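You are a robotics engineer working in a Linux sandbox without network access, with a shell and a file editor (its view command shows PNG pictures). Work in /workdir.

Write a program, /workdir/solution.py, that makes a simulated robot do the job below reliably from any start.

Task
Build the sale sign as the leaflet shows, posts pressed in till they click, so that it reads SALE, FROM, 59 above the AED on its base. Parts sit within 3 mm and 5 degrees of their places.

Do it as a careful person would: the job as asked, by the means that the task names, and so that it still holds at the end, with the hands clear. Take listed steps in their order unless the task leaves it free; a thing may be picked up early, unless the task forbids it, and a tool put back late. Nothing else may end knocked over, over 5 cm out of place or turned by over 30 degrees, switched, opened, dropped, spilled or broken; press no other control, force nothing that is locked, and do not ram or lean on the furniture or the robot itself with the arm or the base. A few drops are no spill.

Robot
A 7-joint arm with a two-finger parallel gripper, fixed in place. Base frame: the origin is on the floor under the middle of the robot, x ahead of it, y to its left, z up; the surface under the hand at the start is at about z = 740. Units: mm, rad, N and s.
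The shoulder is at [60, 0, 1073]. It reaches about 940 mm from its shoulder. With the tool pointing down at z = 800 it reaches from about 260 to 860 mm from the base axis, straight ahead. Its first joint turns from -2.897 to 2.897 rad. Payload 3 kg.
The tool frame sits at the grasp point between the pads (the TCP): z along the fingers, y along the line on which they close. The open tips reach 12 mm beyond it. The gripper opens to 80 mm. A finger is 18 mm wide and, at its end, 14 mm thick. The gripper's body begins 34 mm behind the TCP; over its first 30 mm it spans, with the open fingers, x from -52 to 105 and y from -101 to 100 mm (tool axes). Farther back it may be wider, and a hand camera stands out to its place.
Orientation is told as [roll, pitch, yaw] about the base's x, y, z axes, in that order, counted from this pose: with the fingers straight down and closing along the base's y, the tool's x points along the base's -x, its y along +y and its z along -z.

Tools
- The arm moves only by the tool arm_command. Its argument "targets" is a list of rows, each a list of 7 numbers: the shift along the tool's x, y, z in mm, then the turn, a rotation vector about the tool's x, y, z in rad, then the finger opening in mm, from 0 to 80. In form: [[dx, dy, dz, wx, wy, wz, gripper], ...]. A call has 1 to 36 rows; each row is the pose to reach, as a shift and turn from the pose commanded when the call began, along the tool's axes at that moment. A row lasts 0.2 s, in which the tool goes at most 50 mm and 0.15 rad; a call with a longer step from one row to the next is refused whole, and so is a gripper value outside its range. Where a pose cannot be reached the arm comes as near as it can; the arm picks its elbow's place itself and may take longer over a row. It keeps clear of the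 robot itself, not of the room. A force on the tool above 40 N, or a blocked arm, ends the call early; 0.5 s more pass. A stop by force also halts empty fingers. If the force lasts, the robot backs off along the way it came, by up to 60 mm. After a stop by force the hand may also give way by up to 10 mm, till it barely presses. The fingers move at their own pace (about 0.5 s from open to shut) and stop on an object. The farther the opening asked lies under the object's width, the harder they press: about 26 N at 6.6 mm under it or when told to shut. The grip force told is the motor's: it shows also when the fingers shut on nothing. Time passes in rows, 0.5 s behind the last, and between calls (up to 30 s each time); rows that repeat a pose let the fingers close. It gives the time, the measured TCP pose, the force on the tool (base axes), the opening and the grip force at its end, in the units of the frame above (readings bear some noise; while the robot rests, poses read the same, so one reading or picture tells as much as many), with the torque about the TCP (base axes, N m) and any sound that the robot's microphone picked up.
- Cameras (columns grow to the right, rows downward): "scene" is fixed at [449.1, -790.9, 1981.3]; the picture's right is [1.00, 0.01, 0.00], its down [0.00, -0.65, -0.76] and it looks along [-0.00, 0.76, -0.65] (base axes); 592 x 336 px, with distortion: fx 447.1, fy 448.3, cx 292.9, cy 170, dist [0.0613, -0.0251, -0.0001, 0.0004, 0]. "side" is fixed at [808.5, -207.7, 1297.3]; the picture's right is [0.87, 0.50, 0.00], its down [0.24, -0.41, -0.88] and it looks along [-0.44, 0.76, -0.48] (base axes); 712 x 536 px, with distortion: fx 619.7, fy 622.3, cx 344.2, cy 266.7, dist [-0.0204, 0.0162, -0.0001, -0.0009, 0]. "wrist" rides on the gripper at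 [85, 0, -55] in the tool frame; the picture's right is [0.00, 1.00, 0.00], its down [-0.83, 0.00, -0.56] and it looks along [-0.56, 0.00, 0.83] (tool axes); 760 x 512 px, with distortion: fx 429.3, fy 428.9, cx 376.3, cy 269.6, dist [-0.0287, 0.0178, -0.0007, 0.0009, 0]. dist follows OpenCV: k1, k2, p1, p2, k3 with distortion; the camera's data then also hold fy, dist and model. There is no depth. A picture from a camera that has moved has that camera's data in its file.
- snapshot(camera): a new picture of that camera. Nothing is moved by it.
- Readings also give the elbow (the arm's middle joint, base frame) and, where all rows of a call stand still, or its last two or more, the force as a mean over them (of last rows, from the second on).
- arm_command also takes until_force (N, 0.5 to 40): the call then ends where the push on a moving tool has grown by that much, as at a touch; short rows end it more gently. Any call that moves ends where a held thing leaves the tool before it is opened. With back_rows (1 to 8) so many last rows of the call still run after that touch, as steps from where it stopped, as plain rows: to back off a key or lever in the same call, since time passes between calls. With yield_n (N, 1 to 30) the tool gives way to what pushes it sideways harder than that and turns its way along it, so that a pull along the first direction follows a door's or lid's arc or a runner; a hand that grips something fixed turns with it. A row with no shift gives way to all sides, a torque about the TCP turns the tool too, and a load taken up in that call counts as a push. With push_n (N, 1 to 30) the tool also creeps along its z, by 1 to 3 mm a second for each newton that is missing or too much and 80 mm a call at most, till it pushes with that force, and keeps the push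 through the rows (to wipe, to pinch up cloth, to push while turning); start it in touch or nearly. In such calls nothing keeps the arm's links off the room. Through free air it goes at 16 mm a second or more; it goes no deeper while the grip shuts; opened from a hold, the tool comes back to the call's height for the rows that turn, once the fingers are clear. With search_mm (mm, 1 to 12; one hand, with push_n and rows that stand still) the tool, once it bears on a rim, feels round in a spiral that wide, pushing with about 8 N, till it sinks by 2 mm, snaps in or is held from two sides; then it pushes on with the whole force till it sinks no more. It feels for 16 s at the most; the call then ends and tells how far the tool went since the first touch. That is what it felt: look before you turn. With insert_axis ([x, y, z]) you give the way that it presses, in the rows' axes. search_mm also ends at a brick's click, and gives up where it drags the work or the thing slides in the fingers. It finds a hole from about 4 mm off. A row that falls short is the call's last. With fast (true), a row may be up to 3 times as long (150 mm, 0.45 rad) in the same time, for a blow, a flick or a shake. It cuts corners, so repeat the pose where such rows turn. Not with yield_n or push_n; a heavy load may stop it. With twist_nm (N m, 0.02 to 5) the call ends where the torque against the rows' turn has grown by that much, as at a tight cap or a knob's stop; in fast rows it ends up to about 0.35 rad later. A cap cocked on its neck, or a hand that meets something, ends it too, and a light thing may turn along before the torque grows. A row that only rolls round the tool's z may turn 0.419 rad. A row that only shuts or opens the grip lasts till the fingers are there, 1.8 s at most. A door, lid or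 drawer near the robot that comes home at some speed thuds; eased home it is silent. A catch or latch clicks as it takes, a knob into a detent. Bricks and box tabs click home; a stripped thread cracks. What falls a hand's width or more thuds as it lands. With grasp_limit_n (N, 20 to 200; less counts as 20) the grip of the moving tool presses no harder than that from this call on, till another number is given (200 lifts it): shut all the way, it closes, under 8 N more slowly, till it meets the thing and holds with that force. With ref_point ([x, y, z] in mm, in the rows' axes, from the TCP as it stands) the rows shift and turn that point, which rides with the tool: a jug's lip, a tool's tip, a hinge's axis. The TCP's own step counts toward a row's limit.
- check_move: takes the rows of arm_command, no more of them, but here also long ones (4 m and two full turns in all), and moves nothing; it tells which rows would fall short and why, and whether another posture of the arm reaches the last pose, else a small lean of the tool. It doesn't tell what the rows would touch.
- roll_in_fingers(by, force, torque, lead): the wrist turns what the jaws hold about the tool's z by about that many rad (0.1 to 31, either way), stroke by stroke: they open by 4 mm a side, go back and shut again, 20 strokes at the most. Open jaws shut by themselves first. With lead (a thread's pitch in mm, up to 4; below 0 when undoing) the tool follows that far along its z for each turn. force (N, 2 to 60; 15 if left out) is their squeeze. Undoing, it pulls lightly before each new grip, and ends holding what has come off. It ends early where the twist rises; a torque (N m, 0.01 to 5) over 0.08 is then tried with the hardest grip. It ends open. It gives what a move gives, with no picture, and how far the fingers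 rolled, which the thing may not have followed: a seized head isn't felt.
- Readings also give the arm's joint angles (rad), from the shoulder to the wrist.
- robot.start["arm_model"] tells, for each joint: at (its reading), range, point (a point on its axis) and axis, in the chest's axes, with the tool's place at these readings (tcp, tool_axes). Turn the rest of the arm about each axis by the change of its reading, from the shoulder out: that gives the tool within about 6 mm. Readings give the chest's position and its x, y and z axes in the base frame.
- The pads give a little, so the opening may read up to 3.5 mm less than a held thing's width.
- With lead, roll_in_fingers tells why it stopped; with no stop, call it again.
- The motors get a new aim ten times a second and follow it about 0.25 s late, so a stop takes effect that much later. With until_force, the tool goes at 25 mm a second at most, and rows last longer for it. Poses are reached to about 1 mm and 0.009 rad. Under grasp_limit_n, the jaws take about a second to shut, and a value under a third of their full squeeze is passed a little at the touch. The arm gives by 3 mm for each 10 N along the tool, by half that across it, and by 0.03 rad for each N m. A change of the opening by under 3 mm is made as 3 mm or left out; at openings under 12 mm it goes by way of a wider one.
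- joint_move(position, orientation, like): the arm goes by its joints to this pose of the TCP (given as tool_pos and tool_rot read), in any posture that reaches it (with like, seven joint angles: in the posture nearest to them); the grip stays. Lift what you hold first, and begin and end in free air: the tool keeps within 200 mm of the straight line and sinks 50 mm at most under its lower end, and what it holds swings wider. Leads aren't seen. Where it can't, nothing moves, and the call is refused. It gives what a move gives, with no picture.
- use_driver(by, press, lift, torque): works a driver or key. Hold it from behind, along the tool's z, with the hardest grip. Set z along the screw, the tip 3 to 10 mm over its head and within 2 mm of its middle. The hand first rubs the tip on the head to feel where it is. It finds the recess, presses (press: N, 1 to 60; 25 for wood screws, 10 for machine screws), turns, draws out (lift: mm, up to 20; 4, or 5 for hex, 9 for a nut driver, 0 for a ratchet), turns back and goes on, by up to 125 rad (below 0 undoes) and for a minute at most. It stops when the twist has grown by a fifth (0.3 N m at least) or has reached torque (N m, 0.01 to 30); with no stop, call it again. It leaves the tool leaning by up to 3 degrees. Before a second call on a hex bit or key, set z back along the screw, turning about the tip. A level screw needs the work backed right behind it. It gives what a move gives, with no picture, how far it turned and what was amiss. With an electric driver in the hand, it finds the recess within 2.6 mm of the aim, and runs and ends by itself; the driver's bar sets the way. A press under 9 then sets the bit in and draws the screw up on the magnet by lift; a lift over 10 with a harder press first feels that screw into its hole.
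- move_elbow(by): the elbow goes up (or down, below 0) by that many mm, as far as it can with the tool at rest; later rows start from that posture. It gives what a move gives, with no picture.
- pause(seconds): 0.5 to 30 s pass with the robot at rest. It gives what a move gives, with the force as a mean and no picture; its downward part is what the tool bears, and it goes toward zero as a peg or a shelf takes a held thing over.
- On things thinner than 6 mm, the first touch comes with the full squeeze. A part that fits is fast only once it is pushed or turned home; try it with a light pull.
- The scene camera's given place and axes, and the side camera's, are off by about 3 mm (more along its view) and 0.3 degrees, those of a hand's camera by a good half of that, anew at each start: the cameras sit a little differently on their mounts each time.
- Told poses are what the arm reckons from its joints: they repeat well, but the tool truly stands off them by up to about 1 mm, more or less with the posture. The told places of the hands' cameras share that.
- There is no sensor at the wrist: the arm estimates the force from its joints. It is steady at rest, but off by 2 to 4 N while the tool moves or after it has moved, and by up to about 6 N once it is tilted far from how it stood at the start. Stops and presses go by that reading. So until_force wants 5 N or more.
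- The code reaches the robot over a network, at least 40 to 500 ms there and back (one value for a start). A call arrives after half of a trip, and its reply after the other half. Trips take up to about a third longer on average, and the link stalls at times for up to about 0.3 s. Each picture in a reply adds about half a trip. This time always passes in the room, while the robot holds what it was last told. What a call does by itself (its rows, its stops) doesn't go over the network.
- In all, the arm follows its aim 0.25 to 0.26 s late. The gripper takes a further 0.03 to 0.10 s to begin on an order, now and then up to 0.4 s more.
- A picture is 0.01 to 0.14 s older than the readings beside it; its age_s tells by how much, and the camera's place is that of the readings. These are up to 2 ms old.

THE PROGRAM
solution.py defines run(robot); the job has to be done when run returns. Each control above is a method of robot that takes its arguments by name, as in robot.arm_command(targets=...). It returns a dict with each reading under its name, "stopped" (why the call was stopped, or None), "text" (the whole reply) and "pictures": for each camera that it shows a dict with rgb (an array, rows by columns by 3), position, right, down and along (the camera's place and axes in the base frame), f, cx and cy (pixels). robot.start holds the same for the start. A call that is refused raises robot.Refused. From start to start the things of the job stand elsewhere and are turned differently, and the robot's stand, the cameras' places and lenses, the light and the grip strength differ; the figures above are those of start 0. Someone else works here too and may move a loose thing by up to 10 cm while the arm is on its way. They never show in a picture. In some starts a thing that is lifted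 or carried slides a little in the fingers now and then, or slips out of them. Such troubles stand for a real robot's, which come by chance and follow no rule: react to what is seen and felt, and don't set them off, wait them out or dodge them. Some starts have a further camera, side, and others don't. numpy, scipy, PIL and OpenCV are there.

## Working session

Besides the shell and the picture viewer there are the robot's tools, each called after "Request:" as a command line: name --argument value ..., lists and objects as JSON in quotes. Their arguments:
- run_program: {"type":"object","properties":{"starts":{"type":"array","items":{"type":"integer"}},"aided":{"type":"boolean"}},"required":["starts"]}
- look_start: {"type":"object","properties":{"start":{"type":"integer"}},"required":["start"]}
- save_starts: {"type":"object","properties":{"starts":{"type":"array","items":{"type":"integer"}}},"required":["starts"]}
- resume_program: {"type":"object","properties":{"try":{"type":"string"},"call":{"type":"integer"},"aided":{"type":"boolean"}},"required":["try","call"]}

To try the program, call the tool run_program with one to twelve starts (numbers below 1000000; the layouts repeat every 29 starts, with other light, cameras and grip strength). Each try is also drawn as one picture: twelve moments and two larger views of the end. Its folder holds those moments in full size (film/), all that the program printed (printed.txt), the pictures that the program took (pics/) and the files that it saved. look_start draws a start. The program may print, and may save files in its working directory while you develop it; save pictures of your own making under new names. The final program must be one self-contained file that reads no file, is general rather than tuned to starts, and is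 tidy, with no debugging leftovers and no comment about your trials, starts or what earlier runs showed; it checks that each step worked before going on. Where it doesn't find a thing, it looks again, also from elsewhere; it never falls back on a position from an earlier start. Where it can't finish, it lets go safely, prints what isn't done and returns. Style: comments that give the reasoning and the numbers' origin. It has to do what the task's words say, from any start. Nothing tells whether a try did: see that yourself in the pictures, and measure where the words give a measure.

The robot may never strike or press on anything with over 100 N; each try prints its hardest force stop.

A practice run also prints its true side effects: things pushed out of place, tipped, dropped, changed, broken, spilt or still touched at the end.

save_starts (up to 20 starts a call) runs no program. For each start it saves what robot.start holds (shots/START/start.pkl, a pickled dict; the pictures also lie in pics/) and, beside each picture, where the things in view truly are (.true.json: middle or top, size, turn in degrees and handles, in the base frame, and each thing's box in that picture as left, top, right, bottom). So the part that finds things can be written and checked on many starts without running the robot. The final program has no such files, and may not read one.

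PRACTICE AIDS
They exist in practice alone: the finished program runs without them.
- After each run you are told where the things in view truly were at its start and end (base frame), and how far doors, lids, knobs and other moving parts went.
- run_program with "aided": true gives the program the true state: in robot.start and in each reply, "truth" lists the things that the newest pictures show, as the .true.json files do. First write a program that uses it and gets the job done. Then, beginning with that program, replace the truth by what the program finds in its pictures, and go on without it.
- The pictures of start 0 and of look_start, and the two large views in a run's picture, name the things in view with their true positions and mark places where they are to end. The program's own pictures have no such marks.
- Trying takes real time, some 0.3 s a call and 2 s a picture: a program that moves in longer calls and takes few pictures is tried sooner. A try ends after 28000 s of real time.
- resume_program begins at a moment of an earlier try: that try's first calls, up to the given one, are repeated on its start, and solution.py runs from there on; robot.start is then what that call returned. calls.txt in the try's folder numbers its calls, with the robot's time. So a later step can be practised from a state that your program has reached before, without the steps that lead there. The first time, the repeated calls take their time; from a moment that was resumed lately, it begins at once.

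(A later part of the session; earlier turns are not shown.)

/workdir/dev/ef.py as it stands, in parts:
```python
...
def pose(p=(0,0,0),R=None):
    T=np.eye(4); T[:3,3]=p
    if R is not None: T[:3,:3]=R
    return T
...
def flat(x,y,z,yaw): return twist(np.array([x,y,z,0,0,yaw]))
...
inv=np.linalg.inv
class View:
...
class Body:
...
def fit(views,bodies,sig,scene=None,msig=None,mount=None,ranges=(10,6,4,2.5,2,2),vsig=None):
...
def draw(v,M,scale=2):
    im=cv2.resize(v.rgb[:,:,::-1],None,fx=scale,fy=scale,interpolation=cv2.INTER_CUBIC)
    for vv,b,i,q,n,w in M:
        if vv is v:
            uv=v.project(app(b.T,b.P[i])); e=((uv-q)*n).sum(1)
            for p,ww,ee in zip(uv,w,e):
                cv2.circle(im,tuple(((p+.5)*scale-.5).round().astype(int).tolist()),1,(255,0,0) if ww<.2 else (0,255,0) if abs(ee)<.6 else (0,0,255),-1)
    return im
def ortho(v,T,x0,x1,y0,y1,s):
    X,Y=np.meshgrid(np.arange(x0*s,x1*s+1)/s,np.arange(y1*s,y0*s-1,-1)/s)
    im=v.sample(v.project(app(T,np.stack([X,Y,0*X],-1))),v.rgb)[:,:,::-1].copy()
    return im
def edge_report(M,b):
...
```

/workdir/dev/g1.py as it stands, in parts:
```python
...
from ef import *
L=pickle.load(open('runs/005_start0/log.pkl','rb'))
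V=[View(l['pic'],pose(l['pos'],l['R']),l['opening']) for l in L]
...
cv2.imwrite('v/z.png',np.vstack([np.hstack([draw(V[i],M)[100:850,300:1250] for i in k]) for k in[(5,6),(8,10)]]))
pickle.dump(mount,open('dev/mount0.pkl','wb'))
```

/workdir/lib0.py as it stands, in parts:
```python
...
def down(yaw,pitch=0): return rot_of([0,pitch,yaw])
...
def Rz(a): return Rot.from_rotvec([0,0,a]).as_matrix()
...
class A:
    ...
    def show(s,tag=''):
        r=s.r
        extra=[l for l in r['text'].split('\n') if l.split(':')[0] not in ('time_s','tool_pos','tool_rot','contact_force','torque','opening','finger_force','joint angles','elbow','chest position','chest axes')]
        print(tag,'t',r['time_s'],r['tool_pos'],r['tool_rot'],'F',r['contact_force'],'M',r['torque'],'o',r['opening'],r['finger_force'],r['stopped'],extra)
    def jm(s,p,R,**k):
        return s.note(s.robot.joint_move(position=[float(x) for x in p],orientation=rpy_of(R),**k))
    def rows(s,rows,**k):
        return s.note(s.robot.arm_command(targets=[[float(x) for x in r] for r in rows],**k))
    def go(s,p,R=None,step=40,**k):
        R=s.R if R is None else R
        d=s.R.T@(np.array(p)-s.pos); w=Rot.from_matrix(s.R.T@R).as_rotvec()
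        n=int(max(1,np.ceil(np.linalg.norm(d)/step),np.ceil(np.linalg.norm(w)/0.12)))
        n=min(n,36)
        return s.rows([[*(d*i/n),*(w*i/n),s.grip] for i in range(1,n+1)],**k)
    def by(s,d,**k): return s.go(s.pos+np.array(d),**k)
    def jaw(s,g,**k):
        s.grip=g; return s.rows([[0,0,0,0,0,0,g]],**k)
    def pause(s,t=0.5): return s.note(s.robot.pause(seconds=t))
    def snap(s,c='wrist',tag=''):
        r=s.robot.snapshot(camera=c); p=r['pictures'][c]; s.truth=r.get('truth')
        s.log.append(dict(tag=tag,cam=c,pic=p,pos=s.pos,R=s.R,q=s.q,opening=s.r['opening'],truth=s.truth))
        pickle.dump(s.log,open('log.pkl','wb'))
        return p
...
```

View /workdir/v/z.png

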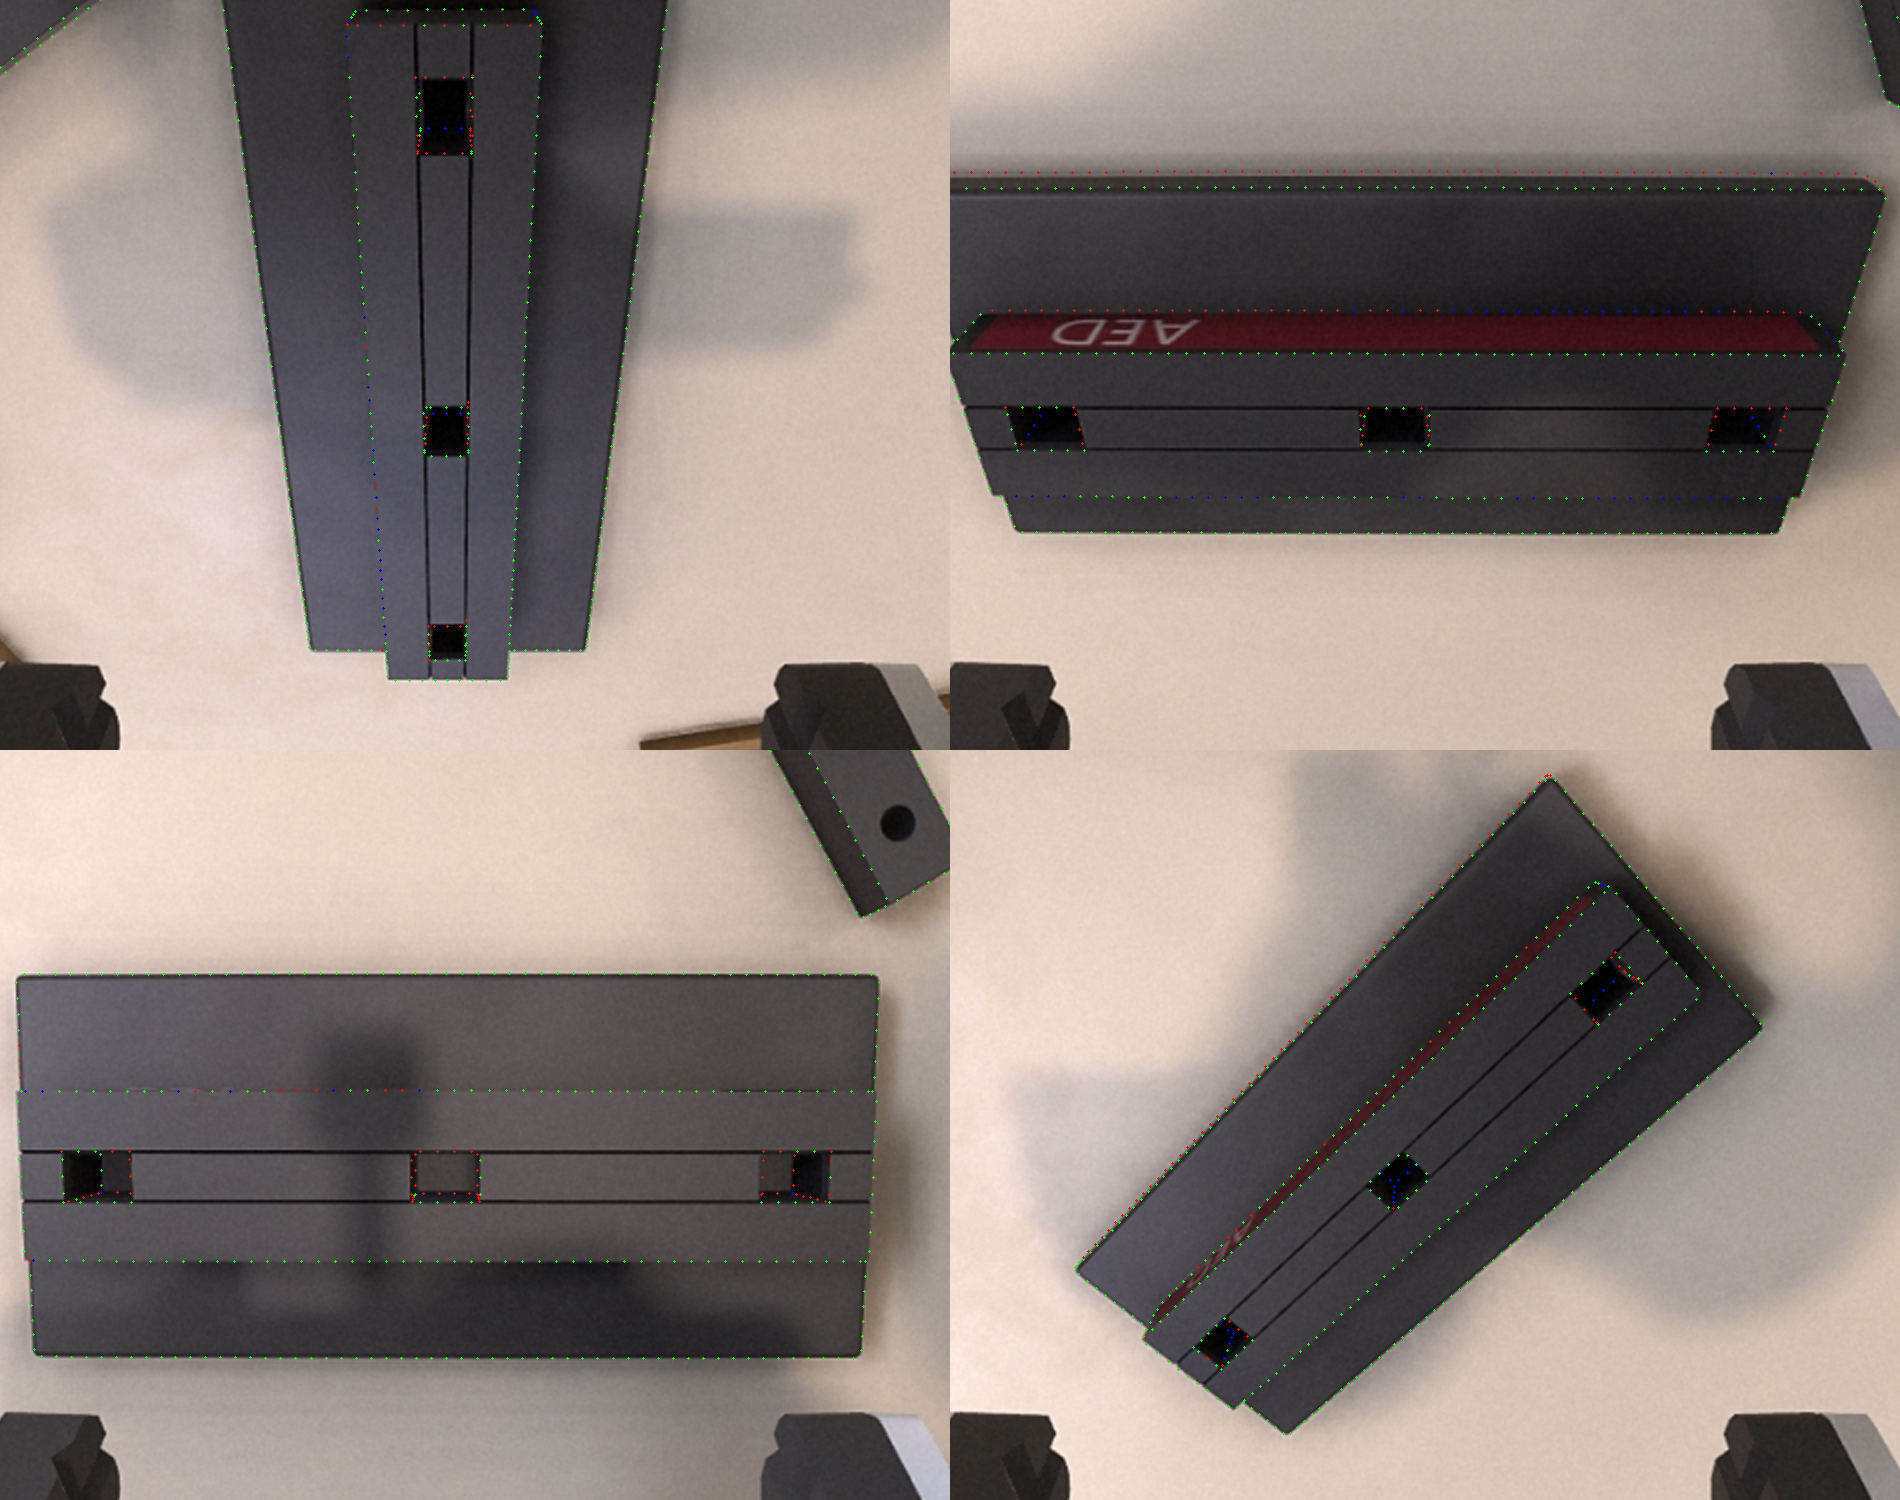

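```bash
cd /workdir; cat > dev/g2.py <<'EOF'
import pickle,sys; sys.path.insert(0,'dev')
from ef import *
L=pickle.load(open('runs/005_start0/log.pkl','rb'))
V=[View(l['pic'],pose(l['pos'],l['R']),l['opening']) for l in L]
mount=pickle.load(open('dev/mount0.pkl','rb'))
for v in V: v.T=v.told@mount
H=flat(638,362,740,np.radians(-20))
holder=Body([[-100,100,-35,35,0,8],[-90,90,-18,18,8,29]],H)
def post(h): return [[-11,11,-8,8,0,h]]
posts=[Body(post(h),H@pose([x,0,29]),step=3) for x,h in[(-60,98),(0,193),(60,193)]]
x,M,r,w,_=fit(V[16:22],[holder]+posts,[[5,5,1,0,0,.05]]+[[3,3,3,.01,.01,.03]]*3,mount=mount,ranges=(8,5,4,3,3))
print(x[:24].reshape(-1,6)*[1,1,1,1e3,1e3,1e3],np.median(abs(r[w>.5])))
edge_report(M,holder); edge_report(M,posts[1]); edge_report(M,posts[0])
def grid(im,x0,y1,s,step=1):
    return im
A=[]
for i,k,h in[(18,1,193),(16,1,193),(19,2,193),(18,0,98)]:
    im=ortho(V[i],posts[k].T@pose([0,0,h]),-15,15,-12,12,14)
    for X in range(-15,16):
        for Y in range(-12,13): cv2.circle(im,((X+15)*14,(12-Y)*14),1,(0,0,255) if X%5==0 and Y%5==0 else (0,200,0),-1 if X%5 or Y%5 else 2)
    A.append(im)
B=[]
Rf=np.array([[1,0,0],[0,0,-1],[0,1,0.]]); Rs=np.array([[0,0,-1],[-1,0,0],[0,1,0.]])
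for i,k,T in[(21,1,pose([0,0,197],Rf)),(16,1,pose([-11,0,190],Rs)),(16,0,pose([-11,0,95],Rs)),(21,0,pose([0,-8,95],Rf))]:
    im=ortho(V[i],posts[k].T@T,-15,15,-12,12,14)
    for X in range(-15,16):
        for Y in range(-12,13): cv2.circle(im,((X+15)*14,(12-Y)*14),1,(0,0,255) if X%5==0 and Y%5==0 else (0,200,0),-1 if X%5 or Y%5 else 2)
    B.append(im)
cv2.imwrite('v/z.png',np.vstack([np.hstack(A),np.hstack(B)]))
K=flat(330,744,740,np.radians(-28))
rack=Body([[-125,125,-87.5,87.5,0,8]]+[[-125,125,*sorted([y+s*2.5,y+s*10.5]),8,22] for y in(-62.5,-2.5,57.5) for s in(-1,1)],K)
cards=[Body([[-w/2,w/2,-1.5,1.5,0,h]],K@pose([x,y,8])) for x,y,w,h in[(-85,57.5,70,100),(0,57.5,70,100),(85,57.5,70,100),(10,-2.5,152,50),(10,-62.5,152,40)]]
x,M,r,w,_=fit(V[22:27],[rack]+cards,[[5,5,1,0,0,.05]]+[[8,3,1,.01,0,.02]]*5,mount=mount,ranges=(12,8,5,4,3,3))
print(x[:36].reshape(-1,6)*[1,1,1,1e3,1e3,1e3],np.median(abs(r[w>.5])))
edge_report(M,rack); edge_report(M,cards[2]); edge_report(M,cards[3]); edge_report(M,cards[4])
for c in cards: print((inv(rack.T)@c.T)[:3,3])
cv2.imwrite('v/z2.png',np.hstack([draw(V[i],M)[100:850,350:1200] for i in (22,25)]))
EOF
python3 dev/g2.py
```

```text
[[-0.79 -1.31  0.92  0.    0.    4.02]
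 [-0.81 -1.29 -0.86 -1.92  1.27  3.19]
 [-0.81 -0.85 -1.78 -0.93  1.15 11.88]
 [-0.33 -0.35 -1.75  0.25 -0.83  7.4 ]] 0.34384913343271906
0 [  0. -35.   0.] [-0. -1. -0.] [-0. -0. -1.] [-0.07  0.55] n 164 114
1 [  0. -35.   8.] [-0. -1. -0.] [0. 0. 1.] [-0.11  0.46] n 256 158
3 [ 0. 35.  8.] [0. 1. 0.] [0. 0. 1.] [ 1.04 -2.25] n 201 150
6 [-100.   -0.    8.] [0. 0. 1.] [-1. -0. -0.] [-0.98  0.27] n 74 48
7 [100.  -0.   8.] [0. 0. 1.] [1. 0. 0.] [-0.84  0.25] n 62 42
8 [-100.  -35.    4.] [-1. -0. -0.] [-0. -1. -0.] [-0.07 -0.1 ] n 4 3
10 [100. -35.   4.] [1. 0. 0.] [-0. -1. -0.] [-0.74 -0.38] n 8 6
12 [  0. -18.   8.] [-0. -1. -0.] [-0. -0. -1.] [1.02 1.61] n 154 85
13 [  0. -18.  29.] [-0. -1. -0.] [0. 0. 1.] [ 1.54 -1.83] n 208 165
15 [ 0. 18. 29.] [0. 1. 0.] [0. 0. 1.] [ 2.27 -0.81] n 93 59
16 [-90.   0.   8.] [-0. -0. -1.] [-1. -0. -0.] [-0.03 -0.64] n 9 8
17 [90.  0.  8.] [-0. -0. -1.] [1. 0. 0.] [0.02 0.36] n 9 5
18 [-90.   0.  29.] [0. 0. 1.] [-1. -0. -0.] [-1.48  0.19] n 33 21
19 [90.  0. 29.] [0. 0. 1.] [1. 0. 0.] [-1.42  0.47] n 25 11
20 [-90.  -18.   18.5] [-1. -0. -0.] [-0. -1. -0.] [-0.11  0.93] n 20 11
21 [-90.   18.   18.5] [-1. -0. -0.] [0. 1. 0.] [-0.33 -0.44] n 5 3
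22 [ 90.  -18.   18.5] [1. 0. 0.] [-0. -1. -0.] [0.31 0.24] n 19 11
1 [ -0.  -8. 193.] [-0. -1. -0.] [0. 0. 1.] [-0.01 -0.04] n 41 34
3 [ -0.   8. 193.] [0. 1. 0.] [0. 0. 1.] [0.03 0.03] n 40 28
6 [-11.  -0. 193.] [0. 0. 1.] [-1. -0. -0.] [ 0.03 -0.03] n 28 18
7 [ 11.  -0. 193.] [0. 0. 1.] [1. 0. 0.] [-0.17 -0.06] n 28 13
8 [-11.   -8.   96.5] [-1. -0. -0.] [-0. -1. -0.] [0.03 0.05] n 243 178
9 [-11.    8.   96.5] [-1. -0. -0.] [0. 1. 0.] [-0.12  0.04] n 116 107
10 [11.  -8.  96.5] [1. 0. 0.] [-0. -1. -0.] [0.03 0.01] n 226 155
11 [11.   8.  96.5] [1. 0. 0.] [0. 1. 0.] [0.26 0.11] n 32 28
1 [-0. -8. 98.] [-0. -1. -0.] [0. 0. 1.] [0.02 0.12] n 34 31
3 [-0.  8. 98.] [0. 1. 0.] [0. 0. 1.] [ 0.1  -0.07] n 34 26
6 [-11.  -0.  98.] [0. 0. 1.] [-1. -0. -0.] [-0.52  0.07] n 22 14
7 [11. -0. 98.] [0. 0. 1.] [1. 0. 0.] [-0.81  0.16] n 23 15
8 [-11.  -8.  49.] [-1. -0. -0.] [-0. -1. -0.] [ 0.44 -0.11] n 142 100
9 [-11.   8.  49.] [-1. -0. -0.] [0. 1. 0.] [-0.25  0.19] n 45 32
10 [11. -8. 49.] [1. 0. 0.] [-0. -1. -0.] [ 0.14 -0.07] n 98 66
11 [11.  8. 49.] [1. 0. 0.] [0. 1. 0.] [-1.56  1.83] n 86 43
[[-1.06 -1.19 -1.1   0.    0.   -2.93]
 [-1.26  4.32 -1.05  2.18  0.   -7.45]
 [-1.    4.01 -1.01  2.26  0.   -5.04]
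 [-0.89  3.65 -1.13  0.32  0.   -2.76]
 [-1.05 -0.73 -0.77 12.28  0.   -3.32]
 [-1.33 -1.31 -0.79  1.21  0.   -2.43]] 0.34076990118457495
0 [ -0.  -87.5   0. ] [-0. -1. -0.] [-0. -0. -1.] [ 0.16 -1.07] n 210 141
1 [ -0.  -87.5   8. ] [-0. -1. -0.] [0. 0. 1.] [0.07 0.36] n 283 174
3 [-0.  87.5  8. ] [0. 1. 0.] [0. 0. 1.] [ 0.2  -0.79] n 37 31
5 [125.  -0.   0.] [-0. -0. -1.] [1. 0. 0.] [0.01 0.08] n 42 38
6 [-125.      1.02    8.  ] [0. 0. 1.] [-1. -0. -0.] [-1.03  0.54] n 95 71
7 [125.     1.02   8.  ] [0. 0. 1.] [1. 0. 0.] [-0.4   0.05] n 110 77
8 [-125.   -87.5    4. ] [-1. -0. -0.] [-0. -1. -0.] [-0.79  0.46] n 6 3
10 [125.  -87.5   4. ] [1. 0. 0.] [-0. -1. -0.] [-0.06 -0.17] n 10 7
12 [ -0. -73.   8.] [-0. -1. -0.] [-0. -0. -1.] [-0.15 -0.57] n 180 141
13 [ -0. -73.  22.] [-0. -1. -0.] [0. 0. 1.] [-0.38 -0.07] n 257 156
14 [ -0. -65.   8.] [0. 1. 0.] [-0. -0. -1.] [-0.2  -0.04] n 20 11
15 [ -0. -65.  22.] [0. 1. 0.] [0. 0. 1.] [-0.14  0.28] n 253 172
18 [-125.  -69.   22.] [0. 0. 1.] [-1. -0. -0.] [-0.32  0.1 ] n 10 6
19 [125. -69.  22.] [0. 0. 1.] [1. 0. 0.] [-0.3  -0.07] n 9 7
20 [-125.  -73.   15.] [-1. -0. -0.] [-0. -1. -0.] [-0.35 -0.04] n 11 7
21 [-125.  -65.   15.] [-1. -0. -0.] [0. 1. 0.] [-0.02 -0.1 ] n 3 2
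22 [125. -73.  15.] [1. 0. 0.] [-0. -1. -0.] [-0.09 -0.52] n 13 9
23 [125. -65.  15.] [1. 0. 0.] [0. 1. 0.] [-0.18  0.12] n 3 2
24 [ -0. -60.   8.] [-0. -1. -0.] [-0. -0. -1.] [0.09 0.06] n 40 32
25 [ -0. -60.  22.] [-0. -1. -0.] [0. 0. 1.] [0.33 0.62] n 150 100
26 [ -0. -52.   8.] [0. 1. 0.] [-0. -0. -1.] [-0.38 -0.06] n 15 10
27 [ -0. -52.  22.] [0. 1. 0.] [0. 0. 1.] [-0.63 -0.09] n 175 130
30 [-125.  -56.   22.] [0. 0. 1.] [-1. -0. -0.] [-0.19 -0.05] n 10 6
31 [125. -56.  22.] [0. 0. 1.] [1. 0. 0.] [-0.32 -0.03] n 9 6
32 [-125.  -60.   15.] [-1. -0. -0.] [-0. -1. -0.] [-0.26  0.25] n 9 6
33 [-125.  -52.   15.] [-1. -0. -0.] [0. 1. 0.] [-0.07 -0.44] n 3 2
34 [125. -60.  15.] [1. 0. 0.] [-0. -1. -0.] [-0.02 -0.22] n 12 9
36 [ -0. -13.   8.] [-0. -1. -0.] [-0. -0. -1.] [ 0.04 -1.15] n 144 107
37 [ -0. -13.  22.] [-0. -1. -0.] [0. 0. 1.] [-0.11  0.02] n 300 224
39 [-0. -5. 22.] [0. 1. 0.] [0. 0. 1.] [ 0.07 -0.12] n 290 182
42 [-125.   -9.   22.] [0. 0. 1.] [-1. -0. -0.] [-0.45 -0.1 ] n 9 6
43 [125.  -9.  22.] [0. 0. 1.] [1. 0. 0.] [-0.55  0.02] n 10 7
44 [-125.  -13.   15.] [-1. -0. -0.] [-0. -1. -0.] [-0.28 -0.19] n 11 9
46 [125. -13.  15.] [1. 0. 0.] [-0. -1. -0.] [-0.13 -0.53] n 14 11
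47 [125.  -5.  15.] [1. 0. 0.] [0. 1. 0.] [0.02 0.26] n 3 2
48 [-0.  0.  8.] [-0. -1. -0.] [-0. -0. -1.] [-0.08 -0.  ] n 15 12
49 [-0.  0. 22.] [-0. -1. -0.] [0. 0. 1.] [-0.01 -0.04] n 154 116
51 [-0.  8. 22.] [0. 1. 0.] [0. 0. 1.] [-0.47 -0.12] n 143 118
54 [-125.    4.   22.] [0. 0. 1.] [-1. -0. -0.] [-0.24 -0.17] n 9 7
55 [125.   4.  22.] [0. 0. 1.] [1. 0. 0.] [-0.7   0.06] n 10 7
56 [-125.    0.   15.] [-1. -0. -0.] [-0. -1. -0.] [-0.11  0.34] n 12 8
58 [125.   0.  15.] [1. 0. 0.] [-0. -1. -0.] [-0.1  -0.05] n 12 8
60 [-0. 47.  8.] [-0. -1. -0.] [-0. -0. -1.] [ 0.11 -1.06] n 143 55
61 [-0. 47. 22.] [-0. -1. -0.] [0. 0. 1.] [1.16 0.85] n 121 67
63 [-0. 55. 22.] [0. 1. 0.] [0. 0. 1.] [-1.08 -1.53] n 138 60
66 [-125.   51.   22.] [0. 0. 1.] [-1. -0. -0.] [-0.57 -0.06] n 6 4
67 [125.  51.  22.] [0. 0. 1.] [1. 0. 0.] [-0.95 -0.09] n 8 4
68 [-125.   47.   15.] [-1. -0. -0.] [-0. -1. -0.] [ 0.22 -0.29] n 6 2
70 [125.  47.  15.] [1. 0. 0.] [-0. -1. -0.] [-0.08 -0.2 ] n 4 2
72 [-0. 60.  8.] [-0. -1. -0.] [-0. -0. -1.] [0.3  0.07] n 13 6
73 [-0. 60. 22.] [-0. -1. -0.] [0. 0. 1.] [0.37 0.33] n 296 244
75 [-0. 68. 22.] [0. 1. 0.] [0. 0. 1.] [-1.72 -1.14] n 30 16
78 [-125.   64.   22.] [0. 0. 1.] [-1. -0. -0.] [-0.96 -0.16] n 8 4
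79 [125.  64.  22.] [0. 0. 1.] [1. 0. 0.] [-1.35 -0.32] n 7 3
80 [-125.   60.   15.] [-1. -0. -0.] [-0. -1. -0.] [ 0.54 -0.53] n 7 3
82 [125.  60.  15.] [1. 0. 0.] [-0. -1. -0.] [0.33 1.06] n 7 4
1 [ -0.   -1.5 100. ] [-0. -1. -0.] [0. 0. 1.] [0.03 0.02] n 82 74
3 [ -0.    1.5 100. ] [0. 1. 0.] [0. 0. 1.] [ 0.36 -0.66] n 76 36
6 [-35.   0. 100.] [0. 0. 1.] [-1. -0. -0.] [ 0.12 -0.39] n 5 3
7 [ 35.   0. 100.] [0. 0. 1.] [1. 0. 0.] [0.2  0.15] n 3 2
8 [-35.   -1.5  50. ] [-1. -0. -0.] [-0. -1. -0.] [-0.16 -0.05] n 105 80
9 [-35.    1.5  50. ] [-1. -0. -0.] [0. 1. 0.] [-0.51  0.43] n 66 58
10 [35.  -1.5 50. ] [1. 0. 0.] [-0. -1. -0.] [-0.19 -0.06] n 104 93
11 [35.   1.5 50. ] [1. 0. 0.] [0. 1. 0.] [ 0.08 -0.25] n 22 20
0 [ 0.  -1.5  0. ] [-0. -1. -0.] [-0. -0. -1.] [-0.06 -0.  ] n 38 34
1 [ 0.  -1.5 50. ] [-0. -1. -0.] [0. 0. 1.] [0.08 0.01] n 190 170
3 [ 0.   1.5 50. ] [0. 1. 0.] [0. 0. 1.] [0.07 0.06] n 190 158
6 [-76.   0.  50.] [0. 0. 1.] [-1. -0. -0.] [-0.41 -0.09] n 5 4
7 [76.  0. 50.] [0. 0. 1.] [1. 0. 0.] [-0.46  0.03] n 5 3
8 [-76.   -1.5  25. ] [-1. -0. -0.] [-0. -1. -0.] [ 0.01 -0.06] n 46 33
9 [-76.    1.5  25. ] [-1. -0. -0.] [0. 1. 0.] [-0.21 -0.02] n 11 8
10 [76.  -1.5 25. ] [1. 0. 0.] [-0. -1. -0.] [-0.28  0.15] n 46 30
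11 [76.   1.5 25. ] [1. 0. 0.] [0. 1. 0.] [ 0.04 -0.06] n 23 16
1 [ 0.  -1.5 40. ] [-0. -1. -0.] [0. 0. 1.] [0.08 0.02] n 190 162
3 [ 0.   1.5 40. ] [0. 1. 0.] [0. 0. 1.] [0.08 0.02] n 190 159
6 [-76.   0.  40.] [0. 0. 1.] [-1. -0. -0.] [-0.15 -0.28] n 5 4
7 [76.  0. 40.] [0. 0. 1.] [1. 0. 0.] [-0.44  0.19] n 5 3
8 [-76.   -1.5  20. ] [-1. -0. -0.] [-0. -1. -0.] [-0.47 -0.05] n 27 15
9 [-76.    1.5  20. ] [-1. -0. -0.] [0. 1. 0.] [-0.3  0.1] n 16 10
10 [76.  -1.5 20. ] [1. 0. 0.] [-0. -1. -0.] [-0.29 -0.  ] n 38 25
11 [76.   1.5 20. ] [1. 0. 0.] [0. 1. 0.] [-0.22  0.33] n 18 15
[-85.39  62.75   8.05]
[-0.13 62.7   8.09]
[84.99 62.58  7.97]
[10.01 -2.01  8.33]
[  9.91 -62.59   8.31]
```

View /workdir/v/z.png

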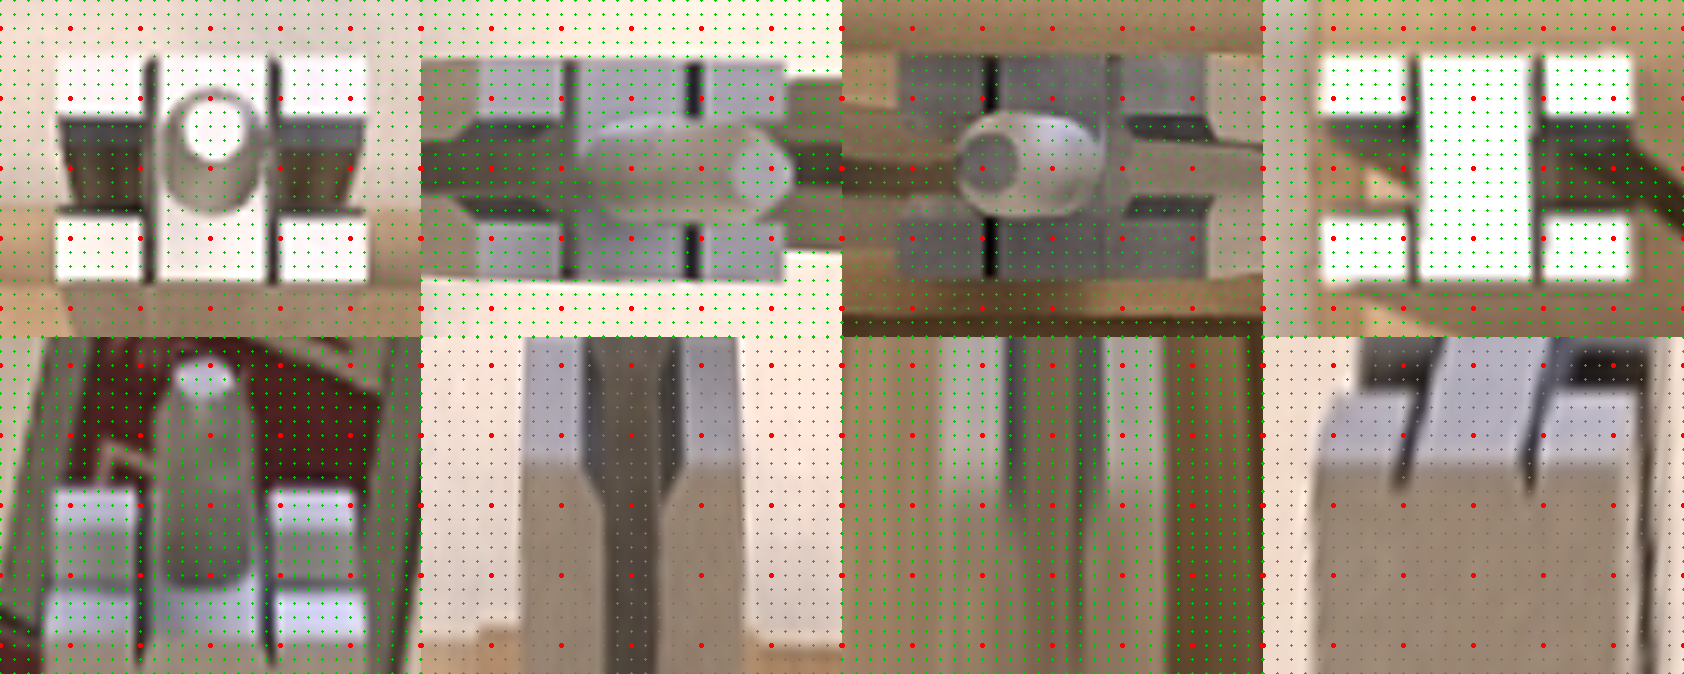

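```bash
cd /workdir; cat >> dev/g2.py <<'EOF'
def pr(n,b): print('POSE',n,b.T[:3,3],np.arctan2(b.T[1,0],b.T[0,0]).round(4).tolist())
pr('rack',rack); [pr('post',p) for p in posts]; [pr('card',c) for c in cards]
EOF
cat >> dev/g1.py <<'EOF'
def pr(n,b): print('POSE',n,b.T[:3,3],np.arctan2(b.T[1,0],b.T[0,0]).round(4).tolist())
pr('base',base); pr('bar',bar)
EOF
python3 dev/g1.py | grep POSE; python3 dev/g2.py | grep POSE
```

```text
POSE base [336.8  421.28 739.62] 0.8388
POSE bar [406.47 264.7  739.13] -0.1997
POSE rack [328.51 743.45 738.9 ] -0.4916
POSE post [580.41 381.58 768.14] -0.3459
POSE post [636.95 361.48 767.22] -0.3372
POSE post [693.95 341.26 767.25] -0.3417
POSE card [282.86 839.08 746.95] -0.4961
POSE card [357.99 798.78 746.99] -0.4937
POSE card [432.98 758.5  746.87] -0.4915
POSE card [336.39 736.95 747.23] -0.492
POSE card [307.7  683.59 747.21] -0.4911
```

```bash
cd /workdir; cat lib0.py > solution.py; cat >> solution.py <<'EOF'
def run(robot):
    a=A(robot)
    B=np.array([336.8,421.3,0]); b=0.8388; ex=Rz(b)[:,0]; Z=np.array([0,0,1.])
    def tr(*names):
        for t in a.r.get('truth',[]):
            if t['name'] in names: print('    ',t['name'],t['centre'],t['yaw'],t['tilt'])
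    def exact(p,R,**k):
        a.go(p,R,**k)
    def post(p,zg,sx,top,tag,off=[0,0,0],mode=0):
        R=down(-0.345); p=np.array([*p,0.])
        a.jaw(40); a.jm(p+Z*1060,R); a.go(p+Z*zg,R); a.snap(tag=tag+' pre'); a.jaw(0); a.show(tag+' grip'); a.by([0,0,40],step=15); a.pause(); a.show('lifted'); a.snap(tag=tag+' held')
        a.go(p+Z*(zg+45)-Rz(-0.345)[:,1]*80,R)
        R=down(b); q=B+ex*sx+off
        L=zg-751
        a.go(q-ex*30+Z*(774+L+60),R); a.go(q+Z*(774+L+6),R); a.pause(); a.show('hover'); a.snap(tag=tag+' hover'); a.snap('side',tag)
        if mode==0:
            for i in range(3):
                a.by([0,0,-26],step=2,until_force=[6,8,8][i]); a.show('down')
                if 'click' in a.r['text']: break
        else:
            a.by([0,0,-10],step=2,until_force=5); a.show('down')
            a.rows([[0,0,0,0,0,0,0]]*3,push_n=25,search_mm=4); a.show('search')
        a.snap(tag=tag+' in')
        a.jaw(40); a.show('open'); a.by([0,0,130]); a.snap(tag=tag+' done'); a.snap('side',tag); a.pause();
        for t in a.truth: 
            if 'post' in t['name'] or 'base' in t['name']: print('    ',t['name'],t['centre'],t['yaw'],t['tilt'])
        a.go([*a.pos[:2],1100])
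    post([637,361.5],948,82,961,'long1')
    post([580.4,381.6],850,0,867,'short',off=[2,0,0],mode=1)
    post([694,341.3],948,-82,961,'long2',mode=1)
EOF
```

```text
(no output)
```

Request:
run_program --starts '[0]' --aided true

```text
start 0: the program ran to its end; ended at 114 s after 70 calls; force stops 0; side effects: none; picture: runs/006_start0/film.png
truly, at the start (base frame, mm): sign base middle [337.0, 422.0, 757.0], turned 48.0 degrees; number nine card middle [284.0, 840.0, 798.0], turned -28.0 degrees; number five card middle [433.0, 759.0, 798.0], turned -28.0 degrees; red word strip middle [308.0, 684.0, 768.0], turned -28.0 degrees; white word strip middle [337.0, 737.0, 773.0], turned -28.0 degrees; black top bar middle [407.0, 265.0, 748.0], turned -11.0 degrees; long post middle [638.0, 362.0, 862.0], turned -20.0 degrees; short post middle [581.0, 383.0, 809.0], turned -20.0 degrees; long post middle [694.0, 342.0, 862.0], turned -20.0 degrees
truly, at the end (base frame, mm): sign base middle [337.0, 422.0, 757.0], turned 48.0 degrees; number nine card middle [284.0, 840.0, 798.0], turned -28.0 degrees; number five card middle [433.0, 759.0, 798.0], turned -28.0 degrees; red word strip middle [308.0, 684.0, 768.0], turned -28.0 degrees; white word strip middle [337.0, 737.0, 773.0], turned -28.0 degrees; black top bar middle [407.0, 265.0, 748.0], turned -11.0 degrees; long post middle [392.0, 482.0, 869.0], turned 48.0 degrees; short post middle [337.0, 422.0, 815.0], turned 48.0 degrees; long post middle [283.0, 361.0, 869.0], turned 47.0 degrees
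45] F [-1.0, -0.1, -0.9] M [0.12, -0.04, 0.1] o 16.0 26.1 stopped in row 5: the force on the tool changed by as much as was asked; the commanded pose now lies on the row's line, as far along as the tool got ["joints allow a turn about the tool's z of: [2.094, -4.538]", "stopped in row 5: the force on the tool changed by as much as was asked; the commanded pose now lies on the row's line, as far along as the tool got"]
search t 65.9 [335.8, 422.4, 854.3] [-0.009, -0.009, 0.852] F [1.6, -0.6, 8.6] M [-0.23, -0.27, -0.05] o 16.0 25.8 None ['mean force: [-0.75, 0.26, 6.89]', "joints allow a turn about the tool's z of: [2.618, -4.538]", 'the tool went since the first touch: [-2.7, 0.0, -2.8]']
open t 68.2 [336.0, 422.5, 854.6] [-0.01, -0.009, 0.852] F [-1.0, 1.1, -0.1] M [-0.09, -0.07, -0.08] o 40.0 0.0 None ['mean force: [-1.05, 1.11, 0.0]', "joints allow a turn about the tool's z of: [2.618, -4.538]"]
     sign base [337.0, 422.0, 757.0] 48.0 0
     long post [392.0, 482.0, 869.0] 48.0 0
     short post [337.0, 422.0, 815.0] 48.0 0
     long post [694.0, 342.0, 862.0] -20.0 0
     post holder [638.0, 362.0, 754.0] -20.0 0
long2 grip t 78.7 [693.9, 341.5, 948.4] [0.003, 0.002, -0.344] F [1.7, 0.4, -1.5] M [-0.08, 0.03, 0.09] o 16.0 25.9 None ['mean force: [1.7, 0.42, -1.52]', "joints allow a turn about the tool's z of: [1.396, -4.887]"]
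lifted t 81.2 [694.0, 341.7, 988.2] [0.003, 0.002, -0.344] F [-0.1, -0.4, -1.4] M [0.04, 0.0, 0.04] o 16.0 26.1 None ['mean force: [-0.31, -0.45, -1.32]']
hover t 88.1 [282.0, 360.6, 976.8] [0.0, -0.004, 0.84] F [-0.6, 0.0, -2.1] M [0.03, -0.04, -0.05] o 16.0 26.5 None ['mean force: [-0.65, -0.02, -2.03]']
down t 90.3 [281.7, 360.8, 967.3] [0.0, -0.002, 0.84] F [0.4, 0.0, -1.1] M [-0.06, 0.02, -0.05] o 16.0 25.6 None ["joints allow a turn about the tool's z of: [2.443, -3.84]"]
search t 108.2 [281.5, 361.0, 953.7] [-0.002, -0.01, 0.819] F [1.4, 0.8, 5.7] M [-0.11, -0.37, 0.16] o 16.0 26.0 None ['mean force: [0.1, 0.06, 6.21]', "joints allow a turn about the tool's z of: [2.443, -3.84]", 'the tool went since the first touch: [-0.8, -0.6, -0.9]']
open t 110.2 [281.7, 360.9, 953.8] [-0.002, -0.009, 0.819] F [0.0, 0.7, -0.9] M [-0.09, -0.1, 0.13] o 40.0 0.1 None ['mean force: [0.01, 0.93, -0.71]', "joints allow a turn about the tool's z of: [2.443, -3.84]"]
     sign base [337.0, 422.0, 757.0] 48.0 0
     long post [392.0, 482.0, 869.0] 48.0 0
     short post [337.0, 422.0, 815.0] 48.0 0
     long post [283.0, 361.0, 869.0] 47.0 0
```

```bash
cd /workdir; sed -e 's/"joints allow[^"]*",\? \?//' -e 's/; the commanded pose now lies[^"[]*//g' runs/006_start0/printed.txt | cut -c1-290; python3 -c "
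import pickle,cv2,numpy as np
L=pickle.load(open('runs/006_start0/log.pkl','rb'))
print([(i,l['tag']) for i,l in enumerate(L)])
ims=[L[i]['pic']['rgb'][::-1,::-1,::-1][:,200:580] for i in (0,1,2,4,9,11,15,16)]
top=np.vstack([np.hstack(ims[:4]),np.hstack(ims[4:])])
s=np.hstack([cv2.resize(L[i]['pic']['rgb'][250:400,190:380,::-1],(506,400),interpolation=cv2.INTER_CUBIC) for i in (3,10,20)])
cv2.imwrite('v/z.png',np.vstack([top[:,:1518],s]))
"
```

```text
long1 grip t 7.5 [638.4, 360.4, 947.8] [0.004, -0.002, -0.339] F [-0.3, 0.6, -0.6] M [-0.11, -0.17, 0.01] o 16.0 26.4 None ['mean force: [-0.49, 0.56, -0.75]', ]
lifted t 10.0 [638.2, 360.2, 987.8] [0.002, -0.002, -0.339] F [-0.4, 1.8, -2.7] M [-0.2, -0.1, 0.03] o 16.0 25.9 None ['mean force: [-0.49, 1.91, -2.63]']
hover t 16.6 [391.5, 482.3, 977.4] [-0.002, 0.0, 0.838] F [0.0, 0.8, -1.9] M [-0.04, -0.03, 0.03] o 16.0 26.1 None ['mean force: [-0.02, 0.69, -2.0]']
down t 20.7 [392.1, 482.2, 953.9] [-0.002, -0.002, 0.838] F [-1.4, 0.5, 0.4] M [-0.05, -0.14, 0.03] o 16.0 26.5 stopped in row 13: the force on the tool changed by as much as was asked["stopped in row 13: the force on the tool changed by as much as was asked"]
down t 22.2 [392.7, 483.0, 954.0] [-0.002, 0.0, 0.838] F [-0.6, 0.2, 0.6] M [0.03, -0.13, 0.05] o 16.0 26.1 stopped in row 4: the force on the tool changed by as much as was asked["stopped in row 4: the force on the tool changed by as much as was asked"]
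down t 23.8 [392.5, 482.6, 954.0] [-0.002, -0.003, 0.838] F [-0.6, 0.5, 0.6] M [0.05, -0.17, 0.05] o 16.0 25.9 stopped in row 4: the force on the tool changed by as much as was asked["stopped in row 4: the force on the tool changed by as much as was asked"]
open t 25.6 [392.5, 482.7, 953.9] [-0.002, -0.003, 0.838] F [-0.8, -0.1, -0.4] M [0.0, -0.15, 0.05] o 40.0 0.1 None ['mean force: [-0.7, 0.05, -0.25]', ]
     sign base [337.0, 422.0, 757.0] 48.0 0
     long post [392.0, 482.0, 869.0] 48.0 0
     short post [581.0, 383.0, 809.0] -20.0 0
     long post [694.0, 342.0, 862.0] -20.0 0
     post holder [638.0, 362.0, 754.0] -20.0 0
short grip t 36.0 [580.2, 382.5, 850.9] [0.002, 0.003, -0.336] F [-0.8, 1.3, 0.2] M [-0.12, -0.12, -0.01] o 16.0 26.2 None ['mean force: [-0.66, 1.21, 0.11]', ]
lifted t 38.4 [580.1, 382.3, 890.5] [0.003, 0.003, -0.336] F [0.9, 2.6, -0.7] M [-0.25, 0.04, -0.02] o 16.0 25.7 None ['mean force: [1.03, 2.49, -0.73]']
hover t 45.0 [338.8, 421.9, 878.2] [-0.004, 0.003, 0.845] F [-0.4, 0.9, -1.7] M [-0.02, -0.04, 0.06] o 16.0 26.3 None ['mean force: [-0.42, 0.9, -1.68]']
down t 47.4 [338.8, 421.9, 871.9] [-0.004, 0.003, 0.845] F [-1.0, -0.1, -0.9] M [0.12, -0.04, 0.1] o 16.0 26.1 stopped in row 5: the force on the tool changed by as much as was asked["stopped in row 5: the force on the tool changed by as much as was asked"]
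search t 65.9 [335.8, 422.4, 854.3] [-0.009, -0.009, 0.852] F [1.6, -0.6, 8.6] M [-0.23, -0.27, -0.05] o 16.0 25.8 None ['mean force: [-0.75, 0.26, 6.89]', 'the tool went since the first touch: [-2.7, 0.0, -2.8]']
open t 68.2 [336.0, 422.5, 854.6] [-0.01, -0.009, 0.852] F [-1.0, 1.1, -0.1] M [-0.09, -0.07, -0.08] o 40.0 0.0 None ['mean force: [-1.05, 1.11, 0.0]', ]
     sign base [337.0, 422.0, 757.0] 48.0 0
     long post [392.0, 482.0, 869.0] 48.0 0
     short post [337.0, 422.0, 815.0] 48.0 0
     long post [694.0, 342.0, 862.0] -20.0 0
     post holder [638.0, 362.0, 754.0] -20.0 0
long2 grip t 78.7 [693.9, 341.5, 948.4] [0.003, 0.002, -0.344] F [1.7, 0.4, -1.5] M [-0.08, 0.03, 0.09] o 16.0 25.9 None ['mean force: [1.7, 0.42, -1.52]', ]
lifted t 81.2 [694.0, 341.7, 988.2] [0.003, 0.002, -0.344] F [-0.1, -0.4, -1.4] M [0.04, 0.0, 0.04] o 16.0 26.1 None ['mean force: [-0.31, -0.45, -1.32]']
hover t 88.1 [282.0, 360.6, 976.8] [0.0, -0.004, 0.84] F [-0.6, 0.0, -2.1] M [0.03, -0.04, -0.05] o 16.0 26.5 None ['mean force: [-0.65, -0.02, -2.03]']
down t 90.3 [281.7, 360.8, 967.3] [0.0, -0.002, 0.84] F [0.4, 0.0, -1.1] M [-0.06, 0.02, -0.05] o 16.0 25.6 None []
search t 108.2 [281.5, 361.0, 953.7] [-0.002, -0.01, 0.819] F [1.4, 0.8, 5.7] M [-0.11, -0.37, 0.16] o 16.0 26.0 None ['mean force: [0.1, 0.06, 6.21]', 'the tool went since the first touch: [-0.8, -0.6, -0.9]']
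open t 110.2 [281.7, 360.9, 953.8] [-0.002, -0.009, 0.819] F [0.0, 0.7, -0.9] M [-0.09, -0.1, 0.13] o 40.0 0.1 None ['mean force: [0.01, 0.93, -0.71]', ]
     sign base [337.0, 422.0, 757.0] 48.0 0
     long post [392.0, 482.0, 869.0] 48.0 0
     short post [337.0, 422.0, 815.0] 48.0 0
     long post [283.0, 361.0, 869.0] 47.0 0
[(0, 'long1 pre'), (1, 'long1 held'), (2, 'long1 hover'), (3, 'long1'), (4, 'long1 in'), (5, 'long1 done'), (6, 'long1'), (7, 'short pre'), (8, 'short held'), (9, 'short hover'), (10, 'short'), (11, 'short in'), (12, 'short done'), (13, 'short'), (14, 'long2 pre'), (15, 'long2 held'), (16, 'long2 hover'), (17, 'long2'), (18, 'long2 in'), (19, 'long2 done'), (20, 'long2')]
```

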